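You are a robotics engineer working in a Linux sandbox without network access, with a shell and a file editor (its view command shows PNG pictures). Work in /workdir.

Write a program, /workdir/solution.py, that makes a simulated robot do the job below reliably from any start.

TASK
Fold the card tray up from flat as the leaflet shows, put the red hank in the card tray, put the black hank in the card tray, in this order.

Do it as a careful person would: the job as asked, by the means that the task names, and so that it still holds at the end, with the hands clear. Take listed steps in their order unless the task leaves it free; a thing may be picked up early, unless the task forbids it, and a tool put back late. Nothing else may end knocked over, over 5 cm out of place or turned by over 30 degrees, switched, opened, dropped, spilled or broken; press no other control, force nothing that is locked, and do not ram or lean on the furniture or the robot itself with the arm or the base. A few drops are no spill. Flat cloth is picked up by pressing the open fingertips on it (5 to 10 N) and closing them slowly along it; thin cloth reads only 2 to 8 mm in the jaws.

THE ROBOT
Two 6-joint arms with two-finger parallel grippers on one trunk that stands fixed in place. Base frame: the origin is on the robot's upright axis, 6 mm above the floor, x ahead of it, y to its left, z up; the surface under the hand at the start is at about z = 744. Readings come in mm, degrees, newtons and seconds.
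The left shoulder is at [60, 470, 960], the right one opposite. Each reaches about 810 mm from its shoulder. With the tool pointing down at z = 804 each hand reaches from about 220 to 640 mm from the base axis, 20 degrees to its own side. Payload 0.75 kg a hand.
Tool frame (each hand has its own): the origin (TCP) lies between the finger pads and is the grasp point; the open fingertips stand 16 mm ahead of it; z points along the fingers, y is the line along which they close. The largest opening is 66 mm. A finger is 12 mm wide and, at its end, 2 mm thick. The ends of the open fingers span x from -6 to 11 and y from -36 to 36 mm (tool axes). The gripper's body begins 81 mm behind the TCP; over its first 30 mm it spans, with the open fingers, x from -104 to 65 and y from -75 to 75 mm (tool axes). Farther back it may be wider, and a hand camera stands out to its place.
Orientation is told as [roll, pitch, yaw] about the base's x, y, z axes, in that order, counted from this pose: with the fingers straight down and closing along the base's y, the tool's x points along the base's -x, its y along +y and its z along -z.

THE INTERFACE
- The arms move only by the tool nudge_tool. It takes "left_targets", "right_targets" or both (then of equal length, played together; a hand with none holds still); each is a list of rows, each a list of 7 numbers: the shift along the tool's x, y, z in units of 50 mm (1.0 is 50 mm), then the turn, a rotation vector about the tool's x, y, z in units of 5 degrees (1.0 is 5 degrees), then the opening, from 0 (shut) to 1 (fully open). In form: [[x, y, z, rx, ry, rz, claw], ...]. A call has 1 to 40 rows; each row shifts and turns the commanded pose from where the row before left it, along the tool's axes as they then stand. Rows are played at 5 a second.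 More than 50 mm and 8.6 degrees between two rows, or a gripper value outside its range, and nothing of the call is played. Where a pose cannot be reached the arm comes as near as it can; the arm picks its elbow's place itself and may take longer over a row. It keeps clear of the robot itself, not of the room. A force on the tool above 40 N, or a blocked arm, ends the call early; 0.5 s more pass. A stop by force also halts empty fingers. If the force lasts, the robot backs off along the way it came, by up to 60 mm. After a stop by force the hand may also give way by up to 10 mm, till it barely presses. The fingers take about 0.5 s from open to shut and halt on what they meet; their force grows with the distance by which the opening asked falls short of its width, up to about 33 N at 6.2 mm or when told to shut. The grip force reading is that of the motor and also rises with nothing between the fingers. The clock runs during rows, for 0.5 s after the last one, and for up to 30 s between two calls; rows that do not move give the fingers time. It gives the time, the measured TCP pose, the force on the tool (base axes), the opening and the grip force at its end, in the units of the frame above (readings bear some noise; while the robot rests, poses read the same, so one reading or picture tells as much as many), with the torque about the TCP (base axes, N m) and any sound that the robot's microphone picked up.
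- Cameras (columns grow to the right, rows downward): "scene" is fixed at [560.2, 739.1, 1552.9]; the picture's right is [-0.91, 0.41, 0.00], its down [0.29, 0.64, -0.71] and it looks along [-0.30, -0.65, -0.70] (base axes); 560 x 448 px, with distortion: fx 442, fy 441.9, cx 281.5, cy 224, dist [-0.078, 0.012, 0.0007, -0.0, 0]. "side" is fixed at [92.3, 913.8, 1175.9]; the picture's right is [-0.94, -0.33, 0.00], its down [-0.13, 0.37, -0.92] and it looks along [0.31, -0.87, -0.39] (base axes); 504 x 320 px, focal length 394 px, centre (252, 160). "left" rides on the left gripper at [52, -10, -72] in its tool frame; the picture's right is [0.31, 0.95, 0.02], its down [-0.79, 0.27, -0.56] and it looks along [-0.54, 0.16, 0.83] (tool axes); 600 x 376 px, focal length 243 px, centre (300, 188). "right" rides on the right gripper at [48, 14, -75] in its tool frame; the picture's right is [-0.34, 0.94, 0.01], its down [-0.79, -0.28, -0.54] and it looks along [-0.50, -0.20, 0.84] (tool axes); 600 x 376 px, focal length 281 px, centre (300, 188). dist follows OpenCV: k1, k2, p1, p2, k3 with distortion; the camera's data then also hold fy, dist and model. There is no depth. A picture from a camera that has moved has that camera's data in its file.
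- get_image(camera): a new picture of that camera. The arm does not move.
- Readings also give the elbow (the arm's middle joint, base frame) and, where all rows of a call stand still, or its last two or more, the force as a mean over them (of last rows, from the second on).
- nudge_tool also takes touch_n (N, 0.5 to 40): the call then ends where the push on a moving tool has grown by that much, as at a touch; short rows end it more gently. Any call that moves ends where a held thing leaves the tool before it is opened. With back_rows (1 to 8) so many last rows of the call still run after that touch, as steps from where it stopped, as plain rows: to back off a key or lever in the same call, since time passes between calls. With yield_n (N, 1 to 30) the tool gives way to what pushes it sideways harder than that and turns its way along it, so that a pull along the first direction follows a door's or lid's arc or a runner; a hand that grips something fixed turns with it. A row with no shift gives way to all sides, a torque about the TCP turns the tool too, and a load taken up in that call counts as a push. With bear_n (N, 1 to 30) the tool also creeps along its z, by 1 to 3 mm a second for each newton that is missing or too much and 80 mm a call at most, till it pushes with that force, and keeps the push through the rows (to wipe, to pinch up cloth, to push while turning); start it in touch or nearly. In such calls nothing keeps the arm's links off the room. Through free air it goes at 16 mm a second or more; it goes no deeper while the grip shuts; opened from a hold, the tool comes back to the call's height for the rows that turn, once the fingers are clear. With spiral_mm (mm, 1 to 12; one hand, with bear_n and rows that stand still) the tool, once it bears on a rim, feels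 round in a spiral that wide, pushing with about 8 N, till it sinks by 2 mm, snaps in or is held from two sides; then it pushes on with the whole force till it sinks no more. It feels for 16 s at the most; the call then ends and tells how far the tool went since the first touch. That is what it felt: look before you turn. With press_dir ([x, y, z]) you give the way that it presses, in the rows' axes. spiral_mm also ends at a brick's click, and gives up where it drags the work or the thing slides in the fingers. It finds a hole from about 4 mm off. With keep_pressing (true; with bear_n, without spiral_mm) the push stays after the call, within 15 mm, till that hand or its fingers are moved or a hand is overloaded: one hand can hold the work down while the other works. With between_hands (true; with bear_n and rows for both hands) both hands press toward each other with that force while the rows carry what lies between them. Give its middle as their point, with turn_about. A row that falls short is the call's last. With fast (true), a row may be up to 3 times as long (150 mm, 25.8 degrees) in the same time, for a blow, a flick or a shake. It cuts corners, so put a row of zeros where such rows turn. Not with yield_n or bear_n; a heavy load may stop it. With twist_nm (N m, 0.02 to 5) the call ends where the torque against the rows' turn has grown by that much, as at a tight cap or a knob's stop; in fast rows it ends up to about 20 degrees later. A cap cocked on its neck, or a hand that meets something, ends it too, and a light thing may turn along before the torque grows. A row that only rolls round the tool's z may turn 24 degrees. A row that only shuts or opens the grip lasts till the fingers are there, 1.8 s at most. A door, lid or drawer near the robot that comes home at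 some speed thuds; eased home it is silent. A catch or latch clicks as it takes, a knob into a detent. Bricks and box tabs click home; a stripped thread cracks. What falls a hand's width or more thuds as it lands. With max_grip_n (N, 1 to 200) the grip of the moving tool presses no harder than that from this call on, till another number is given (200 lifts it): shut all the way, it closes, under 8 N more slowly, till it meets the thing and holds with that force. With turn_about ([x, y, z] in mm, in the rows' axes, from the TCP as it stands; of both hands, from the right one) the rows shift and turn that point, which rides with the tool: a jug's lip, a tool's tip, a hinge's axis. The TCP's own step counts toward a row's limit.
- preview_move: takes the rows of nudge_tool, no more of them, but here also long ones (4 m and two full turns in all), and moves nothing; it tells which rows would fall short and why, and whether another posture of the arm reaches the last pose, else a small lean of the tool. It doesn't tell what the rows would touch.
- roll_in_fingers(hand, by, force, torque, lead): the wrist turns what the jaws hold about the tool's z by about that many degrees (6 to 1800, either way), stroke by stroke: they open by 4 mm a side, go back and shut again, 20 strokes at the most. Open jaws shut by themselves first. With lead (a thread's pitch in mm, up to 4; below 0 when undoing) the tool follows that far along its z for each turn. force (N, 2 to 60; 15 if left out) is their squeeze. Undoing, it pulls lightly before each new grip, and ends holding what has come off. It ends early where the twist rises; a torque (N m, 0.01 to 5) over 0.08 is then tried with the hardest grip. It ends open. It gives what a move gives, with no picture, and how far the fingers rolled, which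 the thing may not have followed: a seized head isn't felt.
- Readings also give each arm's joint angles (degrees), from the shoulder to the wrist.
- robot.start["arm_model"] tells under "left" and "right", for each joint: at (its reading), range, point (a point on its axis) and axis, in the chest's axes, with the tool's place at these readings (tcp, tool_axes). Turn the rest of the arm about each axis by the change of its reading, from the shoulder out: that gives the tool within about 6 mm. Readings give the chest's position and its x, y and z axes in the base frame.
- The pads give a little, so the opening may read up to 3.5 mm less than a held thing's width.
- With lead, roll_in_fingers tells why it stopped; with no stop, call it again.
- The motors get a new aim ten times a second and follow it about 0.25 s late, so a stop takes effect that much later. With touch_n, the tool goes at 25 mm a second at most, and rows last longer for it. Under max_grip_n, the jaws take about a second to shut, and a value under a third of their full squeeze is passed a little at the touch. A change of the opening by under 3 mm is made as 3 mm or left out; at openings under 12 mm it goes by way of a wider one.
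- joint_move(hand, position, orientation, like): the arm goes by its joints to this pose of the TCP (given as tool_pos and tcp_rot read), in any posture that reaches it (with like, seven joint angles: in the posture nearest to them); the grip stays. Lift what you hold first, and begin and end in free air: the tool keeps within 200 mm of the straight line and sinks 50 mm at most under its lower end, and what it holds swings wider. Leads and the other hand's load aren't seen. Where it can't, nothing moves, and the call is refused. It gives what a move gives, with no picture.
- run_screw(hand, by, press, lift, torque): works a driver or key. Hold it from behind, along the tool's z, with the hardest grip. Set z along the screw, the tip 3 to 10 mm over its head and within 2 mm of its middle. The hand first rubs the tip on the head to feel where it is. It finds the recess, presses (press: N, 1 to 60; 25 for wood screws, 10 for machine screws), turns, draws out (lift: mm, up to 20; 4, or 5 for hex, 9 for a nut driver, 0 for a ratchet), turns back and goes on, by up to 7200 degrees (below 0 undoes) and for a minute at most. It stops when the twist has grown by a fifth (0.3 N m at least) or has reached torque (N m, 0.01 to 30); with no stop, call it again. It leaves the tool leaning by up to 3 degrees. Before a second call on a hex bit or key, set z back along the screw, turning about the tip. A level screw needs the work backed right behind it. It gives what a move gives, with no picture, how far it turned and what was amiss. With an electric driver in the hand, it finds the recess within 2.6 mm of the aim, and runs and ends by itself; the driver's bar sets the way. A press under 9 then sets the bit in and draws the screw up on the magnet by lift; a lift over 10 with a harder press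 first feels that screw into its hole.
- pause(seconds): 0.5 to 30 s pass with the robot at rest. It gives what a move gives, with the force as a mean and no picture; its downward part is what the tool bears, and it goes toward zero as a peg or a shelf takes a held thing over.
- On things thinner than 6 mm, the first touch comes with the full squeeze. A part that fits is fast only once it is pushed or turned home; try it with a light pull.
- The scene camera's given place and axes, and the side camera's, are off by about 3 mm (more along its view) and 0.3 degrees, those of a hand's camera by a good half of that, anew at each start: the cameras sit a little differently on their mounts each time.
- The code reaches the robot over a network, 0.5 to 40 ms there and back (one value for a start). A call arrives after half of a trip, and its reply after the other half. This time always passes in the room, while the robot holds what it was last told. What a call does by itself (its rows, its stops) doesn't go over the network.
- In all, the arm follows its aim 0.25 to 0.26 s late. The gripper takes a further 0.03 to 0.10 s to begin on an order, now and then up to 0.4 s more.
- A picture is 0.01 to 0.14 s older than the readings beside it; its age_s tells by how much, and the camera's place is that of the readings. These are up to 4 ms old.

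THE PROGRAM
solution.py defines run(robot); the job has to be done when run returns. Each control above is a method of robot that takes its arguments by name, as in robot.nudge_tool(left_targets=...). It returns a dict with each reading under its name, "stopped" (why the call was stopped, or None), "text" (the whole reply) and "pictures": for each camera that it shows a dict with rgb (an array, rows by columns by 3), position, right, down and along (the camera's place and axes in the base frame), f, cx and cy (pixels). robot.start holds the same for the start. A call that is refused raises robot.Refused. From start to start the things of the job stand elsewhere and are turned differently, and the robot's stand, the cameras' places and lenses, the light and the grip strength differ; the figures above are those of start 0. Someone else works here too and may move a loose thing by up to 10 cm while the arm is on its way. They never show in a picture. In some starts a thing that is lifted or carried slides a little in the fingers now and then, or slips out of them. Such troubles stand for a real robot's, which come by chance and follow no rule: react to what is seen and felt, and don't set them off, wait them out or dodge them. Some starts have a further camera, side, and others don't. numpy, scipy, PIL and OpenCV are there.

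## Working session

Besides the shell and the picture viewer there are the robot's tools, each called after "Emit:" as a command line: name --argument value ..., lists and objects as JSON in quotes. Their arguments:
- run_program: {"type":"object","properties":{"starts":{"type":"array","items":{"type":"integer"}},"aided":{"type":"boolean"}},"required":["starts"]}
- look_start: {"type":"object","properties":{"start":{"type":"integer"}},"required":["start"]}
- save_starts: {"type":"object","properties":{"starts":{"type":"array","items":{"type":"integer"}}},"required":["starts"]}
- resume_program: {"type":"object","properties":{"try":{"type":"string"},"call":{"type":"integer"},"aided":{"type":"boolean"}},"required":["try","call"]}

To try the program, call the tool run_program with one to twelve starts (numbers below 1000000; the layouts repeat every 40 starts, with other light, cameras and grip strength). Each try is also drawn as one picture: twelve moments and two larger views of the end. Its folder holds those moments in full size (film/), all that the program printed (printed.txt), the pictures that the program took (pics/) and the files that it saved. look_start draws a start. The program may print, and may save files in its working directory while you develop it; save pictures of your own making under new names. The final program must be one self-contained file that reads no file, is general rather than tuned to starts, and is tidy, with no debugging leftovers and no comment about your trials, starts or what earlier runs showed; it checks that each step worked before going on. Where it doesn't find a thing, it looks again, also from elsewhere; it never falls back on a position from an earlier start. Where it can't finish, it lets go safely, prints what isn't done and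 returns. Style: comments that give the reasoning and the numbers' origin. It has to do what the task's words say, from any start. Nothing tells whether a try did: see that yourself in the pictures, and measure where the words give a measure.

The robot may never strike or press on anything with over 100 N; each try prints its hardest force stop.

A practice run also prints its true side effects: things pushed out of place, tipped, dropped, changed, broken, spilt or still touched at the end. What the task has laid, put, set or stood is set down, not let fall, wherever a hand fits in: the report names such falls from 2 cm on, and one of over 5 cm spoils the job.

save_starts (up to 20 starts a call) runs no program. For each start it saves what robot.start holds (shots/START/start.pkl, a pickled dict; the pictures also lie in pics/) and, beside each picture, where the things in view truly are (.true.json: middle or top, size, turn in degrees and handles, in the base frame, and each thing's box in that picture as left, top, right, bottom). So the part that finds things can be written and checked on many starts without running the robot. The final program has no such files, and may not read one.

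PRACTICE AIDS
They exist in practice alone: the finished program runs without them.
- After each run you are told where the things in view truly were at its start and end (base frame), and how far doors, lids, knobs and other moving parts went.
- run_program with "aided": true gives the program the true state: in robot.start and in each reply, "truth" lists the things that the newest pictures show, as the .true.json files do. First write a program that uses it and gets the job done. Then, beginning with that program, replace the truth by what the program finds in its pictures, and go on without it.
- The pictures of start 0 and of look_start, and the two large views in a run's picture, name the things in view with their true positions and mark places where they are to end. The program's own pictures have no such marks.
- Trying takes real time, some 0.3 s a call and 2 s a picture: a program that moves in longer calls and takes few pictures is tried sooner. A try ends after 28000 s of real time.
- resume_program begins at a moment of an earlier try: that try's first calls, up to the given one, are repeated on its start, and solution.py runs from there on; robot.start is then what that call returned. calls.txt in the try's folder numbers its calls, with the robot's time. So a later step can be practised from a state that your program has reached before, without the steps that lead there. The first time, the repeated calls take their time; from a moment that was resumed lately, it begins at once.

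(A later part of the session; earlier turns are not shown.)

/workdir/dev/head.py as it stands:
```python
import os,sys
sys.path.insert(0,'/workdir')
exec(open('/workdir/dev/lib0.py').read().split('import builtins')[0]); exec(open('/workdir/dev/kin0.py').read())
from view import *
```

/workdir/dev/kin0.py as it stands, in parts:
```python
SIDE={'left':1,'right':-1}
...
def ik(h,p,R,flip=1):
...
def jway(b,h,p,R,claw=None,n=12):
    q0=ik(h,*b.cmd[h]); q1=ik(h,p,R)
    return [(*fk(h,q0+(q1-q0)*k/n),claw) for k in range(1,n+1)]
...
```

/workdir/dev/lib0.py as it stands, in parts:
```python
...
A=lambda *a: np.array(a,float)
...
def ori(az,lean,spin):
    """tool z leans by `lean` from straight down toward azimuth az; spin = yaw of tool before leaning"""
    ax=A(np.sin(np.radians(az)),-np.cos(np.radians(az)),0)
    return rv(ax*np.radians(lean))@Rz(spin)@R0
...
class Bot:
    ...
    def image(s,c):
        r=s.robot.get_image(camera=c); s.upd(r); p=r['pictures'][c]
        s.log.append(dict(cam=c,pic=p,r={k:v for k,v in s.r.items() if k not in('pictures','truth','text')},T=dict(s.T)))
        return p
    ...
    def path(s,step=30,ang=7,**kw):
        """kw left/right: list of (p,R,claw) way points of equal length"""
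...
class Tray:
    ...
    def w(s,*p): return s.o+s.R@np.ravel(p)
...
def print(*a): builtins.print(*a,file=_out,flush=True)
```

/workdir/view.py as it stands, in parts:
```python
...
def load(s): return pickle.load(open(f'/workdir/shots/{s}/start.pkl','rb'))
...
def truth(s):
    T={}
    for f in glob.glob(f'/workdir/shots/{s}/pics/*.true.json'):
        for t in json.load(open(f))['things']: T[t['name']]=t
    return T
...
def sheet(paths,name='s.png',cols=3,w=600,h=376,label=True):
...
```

```bash
cd /workdir && cat dev/lib0.py && cat dev/kin0.py && cat dev/e5.py
```

```text
import numpy as np, time, pickle
from scipy.spatial.transform import Rotation as Rot
np.set_printoptions(precision=1,suppress=True,linewidth=200)
R0=np.diag([-1.,1,-1])
A=lambda *a: np.array(a,float)
def rv(v): return Rot.from_rotvec(v).as_matrix()
def Rx(a): return rv(A(np.radians(a),0,0))
def Ry(a): return rv(A(0,np.radians(a),0))
def Rz(a): return rv(A(0,0,np.radians(a)))
def pose(r,h): return np.array(r[h+'_tool_pos'],float), Rot.from_euler('xyz',r[h+'_tcp_rot'],degrees=True).as_matrix()@R0
def ori(az,lean,spin):
    """tool z leans by `lean` from straight down toward azimuth az; spin = yaw of tool before leaning"""
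    ax=A(np.sin(np.radians(az)),-np.cos(np.radians(az)),0)
    return rv(ax*np.radians(lean))@Rz(spin)@R0
SH={'front wall':'F','back wall':'B','left front ear':'lf','left back ear':'lb','right front ear':'rf','right back ear':'rb','left outer wall':'Lo','left wall top':'Lt','left inner wall':'Li','right outer wall':'Ro','right wall top':'Rt','right inner wall':'Ri'}
class Bot:
    def __init__(s,robot):
        s.robot=robot; s.r=robot.start; s.T={}; s.log=[]; s.calls=[]
        s.cmd={h:pose(s.r,h) for h in('left','right')}
        s.claw={h:min(1,max(0,s.r[h+'_finger_gap']/65.9)) for h in('left','right')}
        s.upd(s.r)
    def upd(s,r):
        for t in r.get('truth',[]): s.T[t['name']]=t
    def meas(s,h): return pose(s.r,h)
    def state(s):
        c=s.T['card tray']
        return ' '.join(f"{v}{s.T['card tray '+k]['now']:.0f}" for k,v in SH.items() if 'card tray '+k in s.T and abs(s.T['card tray '+k]['now'])>0.5)+f" | {c['centre'][0]:.0f},{c['centre'][1]:.0f},{c['centre'][2]:.0f} y{c['yaw']:.0f} t{c['tilt']}"
    def image(s,c):
        r=s.robot.get_image(camera=c); s.upd(r); p=r['pictures'][c]
        s.log.append(dict(cam=c,pic=p,r={k:v for k,v in s.r.items() if k not in('pictures','truth','text')},T=dict(s.T)))
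        return p
    def dump(s): pickle.dump(dict(log=s.log,calls=s.calls,model=s.robot.start.get('arm_model')),open('log.pkl','wb'))
    def path(s,step=30,ang=7,**kw):
        """kw left/right: list of (p,R,claw) way points of equal length"""
        way={h:kw.pop(h) for h in('left','right') if h in kw}
        n=len(next(iter(way.values())))
        seq={h:[(*s.cmd[h],s.claw[h])] for h in way}
        for i in range(n):
            m=1
            for h in way:
                p,R,c=seq[h][-1]; p1,R1,c1=way[h][i]
                m=int(max(m,np.ceil(np.linalg.norm(p1-p)/step-1e-6),np.ceil(np.degrees(Rot.from_matrix(R.T@R1).magnitude())/ang-1e-6)))
            for h in way:
                p,R,c=seq[h][-1]; p1,R1,c1=way[h][i]; w=Rot.from_matrix(R.T@R1).as_rotvec()
                if c1 is None: c1=c
                for k in range(1,m+1): seq[h].append((p+(p1-p)*k/m,R@rv(w*k/m),c1))
        N=len(next(iter(seq.values())))-1
        for a in range(0,N,40):
            rows={}
            for h in way:
                q=seq[h][a:a+41]
                rows[h+'_targets']=[[float(v) for v in(*(R.T@(p1-p)/50),*(np.degrees(Rot.from_matrix(R.T@R1).as_rotvec())/5),c1)] for (p,R,c),(p1,R1,c1) in zip(q,q[1:])]
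            s.r=s.robot.nudge_tool(**rows,**kw); s.upd(s.r)
            st=s.r['stopped']
            ex=[l for l in s.r['text'].split('\n') if not l.startswith(('time','left_','right_','chest','left joints','right joints','truth','stops so far','stopped in row'))]
            if ex: print('   >>',ex)
            if st:
                import re
                m=re.search(r'row (\d+)',st); k=a+int(m.group(1)) if m else min(N,a+40)
                if 'as much as was asked' not in st: print('   STOP',st)
                for h in way:
                    pm=s.meas(h)[0]; (p,R,c),(p1,R1,c1)=seq[h][k-1],seq[h][k]; d=p1-p
                    t=(pm-p)@d/(d@d) if d@d>1e-6 else 1
                    s.cmd[h]=(p+t*d,R1); s.claw[h]=c1
                return st
            for h in way:
                p,R,c=seq[h][min(N,a+40)]; s.cmd[h]=(p,R); s.claw[h]=c
            s.calls.append(dict(cmd=dict(s.cmd),moved=list(way),kw=kw,r={k:v for k,v in s.r.items() if k not in('pictures','truth','text')}))
    def go(s,h,p,R=None,claw=None,**kw):
        return s.path(**{h:[(np.array(p,float),s.cmd[h][1] if R is None else R,claw)]},**kw)
    def by(s,h,d,claw=None,**kw): return s.go(h,s.cmd[h][0]+d,None,claw,**kw)
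class Tray:
    def __init__(s,T):
        P=lambda n:np.array(T['card tray '+n]['pivot'])
        c=T['card tray']; s.L,s.W=c['size'][:2]
        s.yaw=(c['yaw']+180)%180-90
        s.R=Rz(s.yaw); s.o=A(*c['centre'][:2],c['foot_top_z'][0])
        s.H=np.linalg.norm(P('left wall top')-P('left outer wall'))
    def w(s,*p): return s.o+s.R@np.ravel(p)
    def l(s,p): return s.R.T@(p-s.o)
import builtins
_out=open('out.txt','w')
def print(*a): builtins.print(*a,file=_out,flush=True)
SIDE={'left':1,'right':-1}
UP=np.hypot(59.55,300); UPA=np.degrees(np.arctan2(59.55,300)); FORE=300.; HAND=199.74
MT=np.array([[0,0,1.],[0,1,0],[-1,0,0]])
LO=A(-175,-104,2,-175,-105,-175); HI=A(175,70,178,175,126,175)
def joints(r,h): return np.delete(np.array(r[h+'_joint angles'],float),2)
def fk(h,q,full=False):
    m=-SIDE[h]; s=A(60,470*SIDE[h],960)
    R1=Rz(m*q[0]); R2=R1@Ry(q[1]); e=s+R2@A(59.55,0,300); R3=R2@Ry(q[2]-90); w=e+R3[:,0]*FORE
    R4=R3@Rx(m*q[3]); R5=R4@Ry(q[4]); R6=R5@Rx(m*q[5]); p=w+R6[:,0]*HAND
    if not full: return p,R6@MT
    ax=[m*R1[:,2],R1[:,1],R1[:,1],m*R3[:,0],R4[:,1],m*R5[:,0]]; pt=[s,s,e,w,w,w]
    J=np.array([np.r_[np.cross(a,p-c),a] for a,c in zip(ax,pt)]).T
    return p,R6@MT,J,e,w
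def ik(h,p,R,flip=1):
    m=-SIDE[h]; d=p-R[:,2]*HAND-A(60,470*SIDE[h],960); r=np.hypot(d[0],d[1]); D=np.hypot(r,d[2])
    if D>UP+FORE-1: return None
    yaw=np.degrees(np.arctan2(d[1],d[0])); el=np.degrees(np.arctan2(d[2],r))
    a=np.degrees(np.arccos((UP**2+D**2-FORE**2)/(2*UP*D))); bb=np.degrees(np.arccos((FORE**2+D**2-UP**2)/(2*FORE*D)))
    q2=90-el-a-UPA; pitch=bb-el
    M=(Rz(yaw)@Ry(pitch)).T@R@MT.T
    q5=flip*np.degrees(np.arccos(np.clip(M[0,0],-1,1)))
    q4=np.degrees(np.arctan2(flip*M[1,0],-flip*M[2,0])); q6=np.degrees(np.arctan2(flip*M[0,1],flip*M[0,2]))
    return A(m*yaw,q2,pitch-q2+90,m*q4,q5,m*q6)
def jway(b,h,p,R,claw=None,n=12):
    q0=ik(h,*b.cmd[h]); q1=ik(h,p,R)
    return [(*fk(h,q0+(q1-q0)*k/n),claw) for k in range(1,n+1)]
KJ=A(43,265,227,50,70,10); FR=A(.2,.8,.7,.2,.25,.3); BI=A(.1,.25,.3,-.1,0,0)
def ff(h,p,R,F=None,v=None):
    """command that puts the tool at p,R pushing with F while moving along v"""
    q=ik(h,p,R); J=fk(h,q,True)[2]; d=BI.copy()
    if F is not None: d+=np.degrees(J[:3].T@F/1000/KJ)
    if v is not None:
        dq=np.degrees(np.linalg.solve(J,np.r_[v/np.linalg.norm(v)*10,0,0,0])); d+=FR*np.clip(dq/0.3,-1,1)
    return fk(h,q+d)
def sync(b,h,p,R):
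    b.r=b.robot.joint_move(hand=h,position=[float(v) for v in p],orientation=[float(v) for v in Rot.from_matrix(R@R0).as_euler('xyz',degrees=True)],like=[float(v) for v in np.insert(ik(h,p,R),2,0)]); b.upd(b.r); b.cmd[h]=(p,R)
def run(robot):
    b=Bot(robot)
    try: go(b,robot)
    finally: b.dump()
def go(b,robot):
    b.image('scene'); b.image('side')
    t=Tray(b.T)
    RL=t.R@ori(-55,30,0); tipL=A(2.5,0,16); tipR=tipL
    RR=t.R@ori(80,40,90)
    b.path(left=[(b.cmd['left'][0]+A(0,0,50),b.cmd['left'][1],0)],right=[(b.cmd['right'][0]+A(0,-70,15),b.cmd['right'][1],0)])
    b.by('right',A(0,-20,60))
    sync(b,'left',t.w(-20,70,25)-RL@tipL,RL)
    sync(b,'right',t.w(0,-235,50)-RR@tipR,RR)
    def tip(): p,R=b.meas('right'); return t.l(p+R@tipR)
    def show(tag): print(tag,b.r['time'],'tip',tip()[1:],'F',(t.R.T@b.r['right_wrist_force']).round(),b.state())
    def wait(s): b.r=robot.pause(seconds=s); b.upd(b.r); show('   wait')
    b.by('left',A(0,0,-60),step=3,touch_n=5)
    b.path(left=[(*b.cmd['left'],0)]*10,bear_n=15,keep_pressing=True,press_dir=list(RL.T@A(0,0,-1)))
    def to(y,z): b.go('right',t.w(0,y,z)-RR@tipR,RR,step=8)
    def arc(a0,a1,r0,r1):
        b.path(right=[(t.w(0,-t.L/2-r*np.cos(np.radians(a)),8+r*np.sin(np.radians(a)))-RR@tipR,RR,0) for a,r in zip(np.linspace(a0,a1,8),np.linspace(r0,r1,8))],step=12)
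    to(-235,30); to(-180,35); show('under'); arc(25,60,85,60); show('60')
    for a,w in[(100,0),(100,20),(100,30),(130,0),(130,20),(160,0),(180,0),(180,20)]:
        arc(70,a,50,45); show(('push',a))
        if w: wait(w)
        arc(a,20,45,60); show('   free')
    wait(5); wait(30)
    b.image('side')
```

View /workdir/start0/pics/000_scene.png

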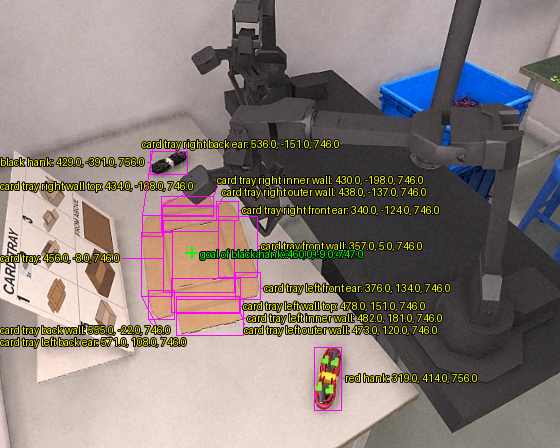

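```bash
cd /workdir && cat > /tmp/a.py <<'E'
exec(open('/workdir/dev/head.py').read())
for a,b in [(0,40),(0,80),(1,41),(7,47),(24,64),(29,69)]:
    for s in (a,b):
        T=truth(s); r=load(s)
        print(s,[ (n,np.round(T[n]['centre']).tolist(),np.round(T[n]['size']).tolist(),T[n]['yaw']) for n in T if n in('card tray','red hank','black hank')], list(r['pictures']))
    print()
T=truth(0)
for n in T: print(T[n])
E
python3 /tmp/a.py
```

```text
0 [('card tray', [456.0, -8.0, 746.0], [203.0, 144.0, 3.0], -98.0), ('red hank', [319.0, 414.0, 756.0], [126.0, 45.0, 23.0], -129.0), ('black hank', [429.0, -391.0, 756.0], [126.0, 45.0, 23.0], -161.0)] ['scene', 'right', 'left', 'side']
40 [('card tray', [456.0, -8.0, 746.0], [203.0, 144.0, 3.0], -98.0), ('red hank', [319.0, 414.0, 756.0], [126.0, 45.0, 23.0], -129.0), ('black hank', [429.0, -391.0, 756.0], [126.0, 45.0, 23.0], -161.0)] ['scene', 'right', 'left', 'side']

0 [('card tray', [456.0, -8.0, 746.0], [203.0, 144.0, 3.0], -98.0), ('red hank', [319.0, 414.0, 756.0], [126.0, 45.0, 23.0], -129.0), ('black hank', [429.0, -391.0, 756.0], [126.0, 45.0, 23.0], -161.0)] ['scene', 'right', 'left', 'side']
80 [('card tray', [456.0, -8.0, 746.0], [203.0, 144.0, 3.0], -98.0), ('red hank', [319.0, 414.0, 756.0], [126.0, 45.0, 23.0], -129.0), ('black hank', [429.0, -391.0, 756.0], [126.0, 45.0, 23.0], -161.0)] ['scene', 'right', 'left', 'side']

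1 [('card tray', [444.0, -141.0, 756.0], [211.0, 138.0, 3.0], -65.0), ('red hank', [561.0, 336.0, 766.0], [119.0, 43.0, 24.0], 7.0), ('black hank', [392.0, -393.0, 766.0], [119.0, 43.0, 24.0], 134.0)] ['scene', 'right', 'left', 'side']
41 [('card tray', [444.0, -141.0, 756.0], [211.0, 138.0, 3.0], -65.0), ('red hank', [561.0, 336.0, 766.0], [119.0, 43.0, 24.0], 7.0), ('black hank', [392.0, -393.0, 766.0], [119.0, 43.0, 24.0], 134.0)] ['scene', 'right', 'left', 'side']

7 [('card tray', [314.0, 37.0, 747.0], [227.0, 153.0, 3.0], -83.0), ('red hank', [370.0, 412.0, 757.0], [133.0, 48.0, 24.0], -4.0), ('black hank', [397.0, -266.0, 757.0], [133.0, 48.0, 24.0], -144.0)] ['scene', 'right', 'left', 'side']
47 [('card tray', [314.0, 37.0, 747.0], [227.0, 153.0, 3.0], -83.0), ('red hank', [370.0, 412.0, 757.0], [133.0, 48.0, 24.0], -4.0), ('black hank', [397.0, -266.0, 757.0], [133.0, 48.0, 24.0], -144.0)] ['scene', 'right', 'left', 'side']

24 [('card tray', [406.0, -26.0, 749.0], [211.0, 150.0, 3.0], -46.0), ('red hank', [251.0, 288.0, 760.0], [139.0, 50.0, 26.0], -82.0), ('black hank', [615.0, -343.0, 760.0], [139.0, 50.0, 26.0], -71.0)] ['scene', 'right', 'left', 'side']
64 [('card tray', [406.0, -26.0, 749.0], [211.0, 150.0, 3.0], -46.0), ('red hank', [251.0, 288.0, 760.0], [139.0, 50.0, 26.0], -82.0), ('black hank', [615.0, -343.0, 760.0], [139.0, 50.0, 26.0], -71.0)] ['scene', 'right', 'left', 'side']

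29 [('card tray', [335.0, -168.0, 749.0], [200.0, 136.0, 3.0], -126.0), ('red hank', [325.0, 216.0, 759.0], [122.0, 44.0, 23.0], -156.0), ('black hank', [408.0, -497.0, 759.0], [122.0, 44.0, 23.0], -88.0)] ['scene', 'right', 'left', 'side']
69 [('card tray', [335.0, -168.0, 749.0], [200.0, 136.0, 3.0], -126.0), ('red hank', [325.0, 216.0, 759.0], [122.0, 44.0, 23.0], -156.0), ('black hank', [408.0, -497.0, 759.0], [122.0, 44.0, 23.0], -88.0)] ['scene', 'right', 'left', 'side']

{'name': 'card tray', 'centre': [456.0, -8.0, 746.0], 'size': [203.0, 144.0, 3.0], 'yaw': -98.0, 'tilt': 0, 'foot_top_z': [744.0, 747.0], 'box': [46, 0, 223, 136]}
{'name': 'red hank', 'centre': [319.0, 414.0, 756.0], 'size': [126.0, 45.0, 23.0], 'yaw': -129.0, 'tilt': 0, 'foot_top_z': [744.0, 767.0], 'box': [444, 58, 496, 150]}
{'name': 'card tray inside', 'top': [460.0, -9.0, 747.0], 'size': [159.0, 117.0], 'yaw': -98.0}
{'name': 'black hank', 'centre': [429.0, -391.0, 756.0], 'size': [126.0, 45.0, 23.0], 'yaw': -161.0, 'tilt': 0, 'foot_top_z': [744.0, 767.0]}
{'name': 'card tray left front ear', 'centre': [376.0, 134.0, 746.0], 'handles': [[383.0, 161.0, 746.0]], 'moves': 'turns', 'axis': [0.99, -0.14, 0.0], 'pivot': [370.0, 103.0, 746.0], 'now': 0.0, 'shut_open': [90.0, 0.0], 'box': [221, 39, 280, 104]}
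{'name': 'card tray left inner wall', 'centre': [482.0, 181.0, 746.0], 'handles': [[484.0, 201.0, 746.0]], 'moves': 'turns', 'axis': [0.99, -0.14, 0.0], 'pivot': [478.0, 154.0, 746.0], 'now': 0.0, 'shut_open': [90.0, 0.0], 'box': [234, 109, 301, 199]}
{'name': 'card tray left wall top', 'centre': [478.0, 151.0, 746.0], 'moves': 'turns', 'axis': [0.99, -0.14, 0.0], 'pivot': [477.0, 148.0, 746.0], 'now': 0.0, 'shut_open': [90.0, 0.0], 'box': [230, 107, 267, 187]}
{'name': 'card tray left outer wall', 'centre': [473.0, 120.0, 746.0], 'moves': 'turns', 'axis': [0.99, -0.14, 0.0], 'pivot': [470.0, 92.0, 746.0], 'now': 0.0, 'shut_open': [90.0, 0.0], 'box': [198, 84, 264, 188]}
{'name': 'card tray front wall', 'centre': [357.0, 5.0, 746.0], 'moves': 'turns', 'axis': [0.14, 0.99, 0.0], 'pivot': [385.0, 1.0, 746.0], 'now': 0.0, 'shut_open': [90.0, 0.0], 'box': [56, 0, 235, 83]}
{'name': 'card tray right front ear', 'centre': [340.0, -124.0, 746.0], 'handles': [[340.0, -152.0, 746.0]], 'moves': 'turns', 'axis': [-0.99, 0.14, 0.0], 'pivot': [343.0, -92.0, 746.0], 'now': 0.0, 'shut_open': [90.0, 0.0]}
{'name': 'card tray left back ear', 'centre': [571.0, 108.0, 746.0], 'handles': [[571.0, 135.0, 746.0]], 'moves': 'turns', 'axis': [0.99, -0.14, 0.0], 'pivot': [569.0, 75.0, 746.0], 'now': 0.0, 'shut_open': [90.0, 0.0], 'box': [185, 175, 233, 206]}
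{'name': 'card tray right outer wall', 'centre': [438.0, -137.0, 746.0], 'moves': 'turns', 'axis': [-0.99, 0.14, 0.0], 'pivot': [442.0, -109.0, 746.0], 'now': 0.0, 'shut_open': [90.0, 0.0], 'box': [0, 0, 49, 113]}
{'name': 'card tray right wall top', 'centre': [434.0, -168.0, 746.0], 'moves': 'turns', 'axis': [-0.99, 0.14, 0.0], 'pivot': [434.0, -164.0, 746.0], 'now': 0.0, 'shut_open': [90.0, 0.0]}
{'name': 'card tray right inner wall', 'centre': [430.0, -198.0, 746.0], 'handles': [[427.0, -217.0, 746.0]], 'moves': 'turns', 'axis': [-0.99, 0.14, 0.0], 'pivot': [434.0, -171.0, 746.0], 'now': 0.0, 'shut_open': [90.0, 0.0]}
{'name': 'card tray back wall', 'centre': [555.0, -22.0, 746.0], 'moves': 'turns', 'axis': [-0.14, -0.99, 0.0], 'pivot': [527.0, -18.0, 746.0], 'now': 0.0, 'shut_open': [90.0, 0.0], 'box': [51, 114, 186, 199]}
{'name': 'card tray right back ear', 'centre': [536.0, -151.0, 746.0], 'handles': [[528.0, -178.0, 746.0]], 'moves': 'turns', 'axis': [-0.99, 0.14, 0.0], 'pivot': [542.0, -119.0, 746.0], 'now': 0.0, 'shut_open': [90.0, 0.0], 'box': [0, 94, 52, 140]}
```

```bash
cd /workdir && cat > dev/e6.py <<'E'
def go(b,robot):
    t=Tray(b.T)
    park={'left':(A(330,330,1020),ori(0,0,0)),'right':(A(330,-330,1020),ori(0,0,0))}
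    b.path(left=[(*park['left'],1)],right=[(*park['right'],1)])
    b.image('scene'); b.image('side')
    rng=np.random.default_rng(1)
    for h in('left','right'):
        s=SIDE[h]
        poses=[(t.w(0,0,260),ori(0,0,0)),(t.w(0,0,200),ori(0,0,-90*s)),(t.w(0,0,120),ori(0,0,-90*s)),(t.w(0,0,120),ori(0,0,0)),
               (t.w(-110,120*s,60),ori(0,0,0)),(t.w(-110,-120*s,60),ori(0,0,0)),(t.w(60,120*s,60),ori(0,0,0)),(t.w(0,200*s,60),ori(0,0,-90*s)),(t.w(0,100*s,40),ori(0,0,-90*s))]
        for k in range(14):
            az=rng.uniform(-180,180); poses.append((t.w(rng.uniform(-120,80),rng.uniform(-60,200)*s,rng.uniform(70,130)),ori(-90*s+rng.uniform(-60,60),rng.uniform(0,25),-s*rng.uniform(-30,120))))
        for p,R in poses:
            if ik(h,p,R) is None: continue
            b.path(**{h:jway(b,h,p,R,1,6)}); b.image(h)
        b.path(**{h:[(b.cmd[h][0]+A(0,0,80),b.cmd[h][1],1)]})
        b.path(**{h:jway(b,h,*park[h],1,6)})
        b.image(h); b.go(h,*park[h],0); b.go(h,*park[h],0);b.image(h)
E
cat dev/lib0.py dev/kin0.py dev/e6.py > solution.py
```

```text
(no output)
```

Emit:
run_program --starts '[0,7,47]' --aided true

```text
start 0: the program ran to its end; ended at 101 s after 75 calls; force stops 0; side effects: none; picture: runs/018_start0/film.png
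truly, at the start (base frame, mm): card tray middle [456.0, -8.0, 746.0], turned -98.0 degrees; red hank middle [319.0, 414.0, 756.0], turned -129.0 degrees; card tray inside top [460.0, -9.0, 747.0], turned -98.0 degrees; black hank middle [429.0, -391.0, 756.0], turned -161.0 degrees; card tray left front ear middle [376.0, 134.0, 746.0], turned to 0.0 degrees (shut 90.0, open 0.0); card tray left inner wall middle [482.0, 181.0, 746.0], turned to 0.0 degrees (shut 90.0, open 0.0); card tray left wall top middle [478.0, 151.0, 746.0], turned to 0.0 degrees (shut 90.0, open 0.0); card tray left outer wall middle [473.0, 120.0, 746.0], turned to 0.0 degrees (shut 90.0, open 0.0); card tray front wall middle [357.0, 5.0, 746.0], turned to 0.0 degrees (shut 90.0, open 0.0); card tray right front ear middle [340.0, -124.0, 746.0], turned to 0.0 degrees (shut 90.0, open 0.0); card tray left back ear middle [571.0, 108.0, 746.0], turned to 0.0 degrees (shut 90.0, open 0.0); card tray right outer wall middle [438.0, -137.0, 746.0], turned to 0.0 degrees (shut 90.0, open 0.0); card tray right wall top middle [434.0, -168.0, 746.0], turned to 0.0 degrees (shut 90.0, open 0.0); card tray right inner wall middle [430.0, -198.0, 746.0], turned to 0.0 degrees (shut 90.0, open 0.0); card tray back wall middle [555.0, -22.0, 746.0], turned to 0.0 degrees (shut 90.0, open 0.0); card tray right back ear middle [536.0, -151.0, 746.0], turned to 0.0 degrees (shut 90.0, open 0.0)
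truly, at the end (base frame, mm): card tray middle [456.0, -8.0, 746.0], turned -98.0 degrees; red hank middle [319.0, 414.0, 756.0], turned -129.0 degrees; card tray inside top [460.0, -9.0, 747.0], turned -98.0 degrees; black hank middle [429.0, -391.0, 756.0], turned -161.0 degrees; card tray right inner wall middle [430.0, -198.0, 746.0], turned to 0.0 degrees (shut 90.0, open 0.0); card tray right wall top middle [434.0, -168.0, 746.0], turned to 0.0 degrees (shut 90.0, open 0.0); card tray left front ear middle [376.0, 134.0, 746.0], turned to 0.0 degrees (shut 90.0, open 0.0); card tray right front ear middle [340.0, -124.0, 746.0], turned to 0.0 degrees (shut 90.0, open 0.0); card tray left inner wall middle [482.0, 181.0, 746.0], turned to 0.0 degrees (shut 90.0, open 0.0); card tray right outer wall middle [438.0, -137.0, 746.0], turned to 0.0 degrees (shut 90.0, open 0.0); card tray left wall top middle [478.0, 151.0, 746.0], turned to 0.0 degrees (shut 90.0, open 0.0); card tray left outer wall middle [473.0, 120.0, 746.0], turned to 0.0 degrees (shut 90.0, open 0.0); card tray right back ear middle [536.0, -151.0, 746.0], turned to 0.0 degrees (shut 90.0, open 0.0); card tray front wall middle [357.0, 5.0, 746.0], turned to 0.0 degrees (shut 90.0, open 0.0); card tray left back ear middle [571.0, 108.0, 746.0], turned to 0.0 degrees (shut 90.0, open 0.0)
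truly, parts that move: card tray left front ear turns from 90 (shut) to 0 (open) degrees: 0 at the start, 0 to 0 on the way, 0 at the end; card tray left inner wall turns from 90 (shut) to 0 (open) degrees: 0 at the start, 0 to 0 on the way, 0 at the end; card tray left wall top turns from 90 (shut) to 0 (open) degrees: 0 at the start, 0 to 0 on the way, 0 at the end; card tray left outer wall turns from 90 (shut) to 0 (open) degrees: 0 at the start, 0 to 0 on the way, 0 at the end; card tray front wall turns from 90 (shut) to 0 (open) degrees: 0 at the start, 0 to 0 on the way, 0 at the end; card tray right front ear turns from 90 (shut) to 0 (open) degrees: 0 at the start, 0 to 0 on the way, 0 at the end; card tray left back ear turns from 90 (shut) to 0 (open) degrees: 0 at the start, 0 to 0 on the way, 0 at the end; card tray right outer wall turns from 90 (shut) to 0 (open) degrees: 0 at the start, 0 to 0 on the way, 0 at the end

start 7: the program ran to its end; ended at 142 s after 101 calls; force stops 0; side effects: none; picture: runs/018_start7/film.png
truly, at the start (base frame, mm): card tray middle [314.0, 37.0, 747.0], turned -83.0 degrees; red hank middle [370.0, 412.0, 757.0], turned -4.0 degrees; card tray inside top [319.0, 37.0, 748.0], turned -83.0 degrees; black hank middle [397.0, -266.0, 757.0], turned -144.0 degrees; card tray right outer wall middle [331.0, -107.0, 747.0], turned to 0.0 degrees (shut 90.0, open 0.0); card tray right wall top middle [335.0, -142.0, 747.0], turned to 0.0 degrees (shut 90.0, open 0.0); card tray right inner wall middle [339.0, -176.0, 747.0], turned to 0.0 degrees (shut 90.0, open 0.0); card tray right back ear middle [437.0, -94.0, 747.0], turned to 0.0 degrees (shut 90.0, open 0.0); card tray right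 front ear middle [225.0, -119.0, 747.0], turned to 0.0 degrees (shut 90.0, open 0.0); card tray left wall top middle [293.0, 215.0, 747.0], turned to 0.0 degrees (shut 90.0, open 0.0); card tray left back ear middle [403.0, 193.0, 747.0], turned to 0.0 degrees (shut 90.0, open 0.0); card tray left inner wall middle [289.0, 249.0, 747.0], turned to 0.0 degrees (shut 90.0, open 0.0); card tray left outer wall middle [297.0, 180.0, 747.0], turned to 0.0 degrees (shut 90.0, open 0.0); card tray back wall middle [421.0, 49.0, 747.0], turned to 0.0 degrees (shut 90.0, open 0.0); card tray front wall middle [207.0, 24.0, 747.0], turned to 0.0 degrees (shut 90.0, open 0.0); card tray left front ear middle [191.0, 168.0, 747.0], turned to 0.0 degrees (shut 90.0, open 0.0)
truly, at the end (base frame, mm): card tray middle [314.0, 37.0, 747.0], turned -83.0 degrees; red hank middle [370.0, 412.0, 757.0], turned -4.0 degrees; card tray inside top [319.0, 37.0, 748.0], turned -83.0 degrees; black hank middle [397.0, -266.0, 757.0], turned -144.0 degrees; card tray left inner wall middle [289.0, 249.0, 747.0], turned to 0.0 degrees (shut 90.0, open 0.0); card tray left wall top middle [293.0, 215.0, 747.0], turned to 0.0 degrees (shut 90.0, open 0.0); card tray right inner wall middle [339.0, -176.0, 747.0], turned to 0.0 degrees (shut 90.0, open 0.0); card tray left outer wall middle [297.0, 180.0, 747.0], turned to 0.0 degrees (shut 90.0, open 0.0); card tray left back ear middle [403.0, 193.0, 747.0], turned to 0.0 degrees (shut 90.0, open 0.0); card tray right wall top middle [335.0, -142.0, 747.0], turned to 0.0 degrees (shut 90.0, open 0.0); card tray right outer wall middle [331.0, -107.0, 747.0], turned to 0.0 degrees (shut 90.0, open 0.0); card tray left front ear middle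 [191.0, 168.0, 747.0], turned to 0.0 degrees (shut 90.0, open 0.0); card tray right front ear middle [225.0, -119.0, 747.0], turned to 0.0 degrees (shut 90.0, open 0.0); card tray right back ear middle [437.0, -94.0, 747.0], turned to 0.0 degrees (shut 90.0, open 0.0); card tray back wall middle [421.0, 49.0, 747.0], turned to 0.0 degrees (shut 90.0, open 0.0); card tray front wall middle [207.0, 24.0, 747.0], turned to 0.0 degrees (shut 90.0, open 0.0)
truly, parts that move: card tray right outer wall turns from 90 (shut) to 0 (open) degrees: 0 at the start, 0 to 0 on the way, 0 at the end; card tray right wall top turns from 90 (shut) to 0 (open) degrees: 0 at the start, 0 to 0 on the way, 0 at the end; card tray right inner wall turns from 90 (shut) to 0 (open) degrees: 0 at the start, 0 to 0 on the way, 0 at the end; card tray right back ear turns from 90 (shut) to 0 (open) degrees: 0 at the start, 0 to 0 on the way, 0 at the end; card tray right front ear turns from 90 (shut) to 0 (open) degrees: 0 at the start, 0 to 0 on the way, 0 at the end; card tray left wall top turns from 90 (shut) to 0 (open) degrees: 0 at the start, 0 to 0 on the way, 0 at the end; card tray left back ear turns from 90 (shut) to 0 (open) degrees: 0 at the start, 0 to 0 on the way, 0 at the end; card tray left inner wall turns from 90 (shut) to 0 (open) degrees: 0 at the start, 0 to 0 on the way, 0 at the end

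start 47: the program ran to its end; ended at 143 s after 101 calls; force stops 0; side effects: none; picture: runs/018_start47/film.png
truly, at the start (base frame, mm): card tray middle [314.0, 37.0, 747.0], turned -83.0 degrees; red hank middle [370.0, 412.0, 757.0], turned -4.0 degrees; card tray inside top [319.0, 37.0, 748.0], turned -83.0 degrees; black hank middle [397.0, -266.0, 757.0], turned -144.0 degrees; card tray left back ear middle [403.0, 193.0, 747.0], turned to 0.0 degrees (shut 90.0, open 0.0); card tray left wall top middle [293.0, 215.0, 747.0], turned to 0.0 degrees (shut 90.0, open 0.0); card tray left inner wall middle [289.0, 249.0, 747.0], turned to 0.0 degrees (shut 90.0, open 0.0); card tray left outer wall middle [297.0, 180.0, 747.0], turned to 0.0 degrees (shut 90.0, open 0.0); card tray right outer wall middle [331.0, -107.0, 747.0], turned to 0.0 degrees (shut 90.0, open 0.0); card tray right wall top middle [335.0, -142.0, 747.0], turned to 0.0 degrees (shut 90.0, open 0.0); card tray right back ear middle [437.0, -94.0, 747.0], turned to 0.0 degrees (shut 90.0, open 0.0); card tray right inner wall middle [339.0, -176.0, 747.0], turned to 0.0 degrees (shut 90.0, open 0.0); card tray right front ear middle [225.0, -119.0, 747.0], turned to 0.0 degrees (shut 90.0, open 0.0); card tray back wall middle [421.0, 49.0, 747.0], turned to 0.0 degrees (shut 90.0, open 0.0); card tray left front ear middle [191.0, 168.0, 747.0], turned to 0.0 degrees (shut 90.0, open 0.0); card tray front wall middle [207.0, 24.0, 747.0], turned to 0.0 degrees (shut 90.0, open 0.0)
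truly, at the end (base frame, mm): card tray middle [314.0, 37.0, 747.0], turned -83.0 degrees; red hank middle [370.0, 412.0, 757.0], turned -4.0 degrees; card tray inside top [319.0, 37.0, 748.0], turned -83.0 degrees; black hank middle [397.0, -266.0, 757.0], turned -144.0 degrees; card tray left inner wall middle [289.0, 249.0, 747.0], turned to 0.0 degrees (shut 90.0, open 0.0); card tray left wall top middle [293.0, 215.0, 747.0], turned to 0.0 degrees (shut 90.0, open 0.0); card tray right inner wall middle [339.0, -176.0, 747.0], turned to 0.0 degrees (shut 90.0, open 0.0); card tray left back ear middle [403.0, 193.0, 747.0], turned to 0.0 degrees (shut 90.0, open 0.0); card tray left outer wall middle [297.0, 180.0, 747.0], turned to 0.0 degrees (shut 90.0, open 0.0); card tray right wall top middle [335.0, -142.0, 747.0], turned to 0.0 degrees (shut 90.0, open 0.0); card tray right outer wall middle [331.0, -107.0, 747.0], turned to 0.0 degrees (shut 90.0, open 0.0); card tray right front ear middle [225.0, -119.0, 747.0], turned to 0.0 degrees (shut 90.0, open 0.0); card tray left front ear middle [191.0, 168.0, 747.0], turned to 0.0 degrees (shut 90.0, open 0.0); card tray right back ear middle [437.0, -94.0, 747.0], turned to 0.0 degrees (shut 90.0, open 0.0); card tray back wall middle [421.0, 49.0, 747.0], turned to 0.0 degrees (shut 90.0, open 0.0); card tray front wall middle [207.0, 24.0, 747.0], turned to 0.0 degrees (shut 90.0, open 0.0)
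truly, parts that move: card tray left back ear turns from 90 (shut) to 0 (open) degrees: 0 at the start, 0 to 0 on the way, 0 at the end; card tray left wall top turns from 90 (shut) to 0 (open) degrees: 0 at the start, 0 to 0 on the way, 0 at the end; card tray left inner wall turns from 90 (shut) to 0 (open) degrees: 0 at the start, 0 to 0 on the way, 0 at the end; card tray left outer wall turns from 90 (shut) to 0 (open) degrees: 0 at the start, 0 to 0 on the way, 0 at the end; card tray right outer wall turns from 90 (shut) to 0 (open) degrees: 0 at the start, 0 to 0 on the way, 0 at the end; card tray right wall top turns from 90 (shut) to 0 (open) degrees: 0 at the start, 0 to 0 on the way, 0 at the end; card tray right back ear turns from 90 (shut) to 0 (open) degrees: 0 at the start, 0 to 0 on the way, 0 at the end; card tray right inner wall turns from 90 (shut) to 0 (open) degrees: 0 at the start, 0 to 0 on the way, 0 at the end
```

```bash
cd /workdir && cat > /tmp/a.py <<'E'
exec(open('/workdir/dev/head.py').read())
D=pickle.load(open('/workdir/runs/018_start7/log.pkl','rb'))['log']
print(len(D),[d['cam'][0] for d in D]); print({k:v for k,v in D[2]['pic'].items() if k!='rgb'})
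sheet([D[i]['pic']['rgb'] for i in (2,3,4,6,9,10,26,27,30)],cols=3,w=600,h=376)
E
python3 /tmp/a.py
```

```text
49 ['s', 's', 'l', 'l', 'l', 'l', 'l', 'l', 'l', 'l', 'l', 'l', 'l', 'l', 'l', 'l', 'l', 'l', 'l', 'l', 'l', 'l', 'l', 'l', 'l', 'l', 'l', 'r', 'r', 'r', 'r', 'r', 'r', 'r', 'r', 'r', 'r', 'r', 'r', 'r', 'r', 'r', 'r', 'r', 'r', 'r', 'r', 'r', 'r']
{'position': array([ 263. ,   26.9, 1079.7]), 'right': array([-0.3,  1. , -0. ]), 'down': array([0.7, 0.2, 0.6]), 'along': array([ 0.6,  0.2, -0.8]), 'f': 251.8, 'cx': 300.0, 'cy': 188.0, 'age_s': 0.037}
```

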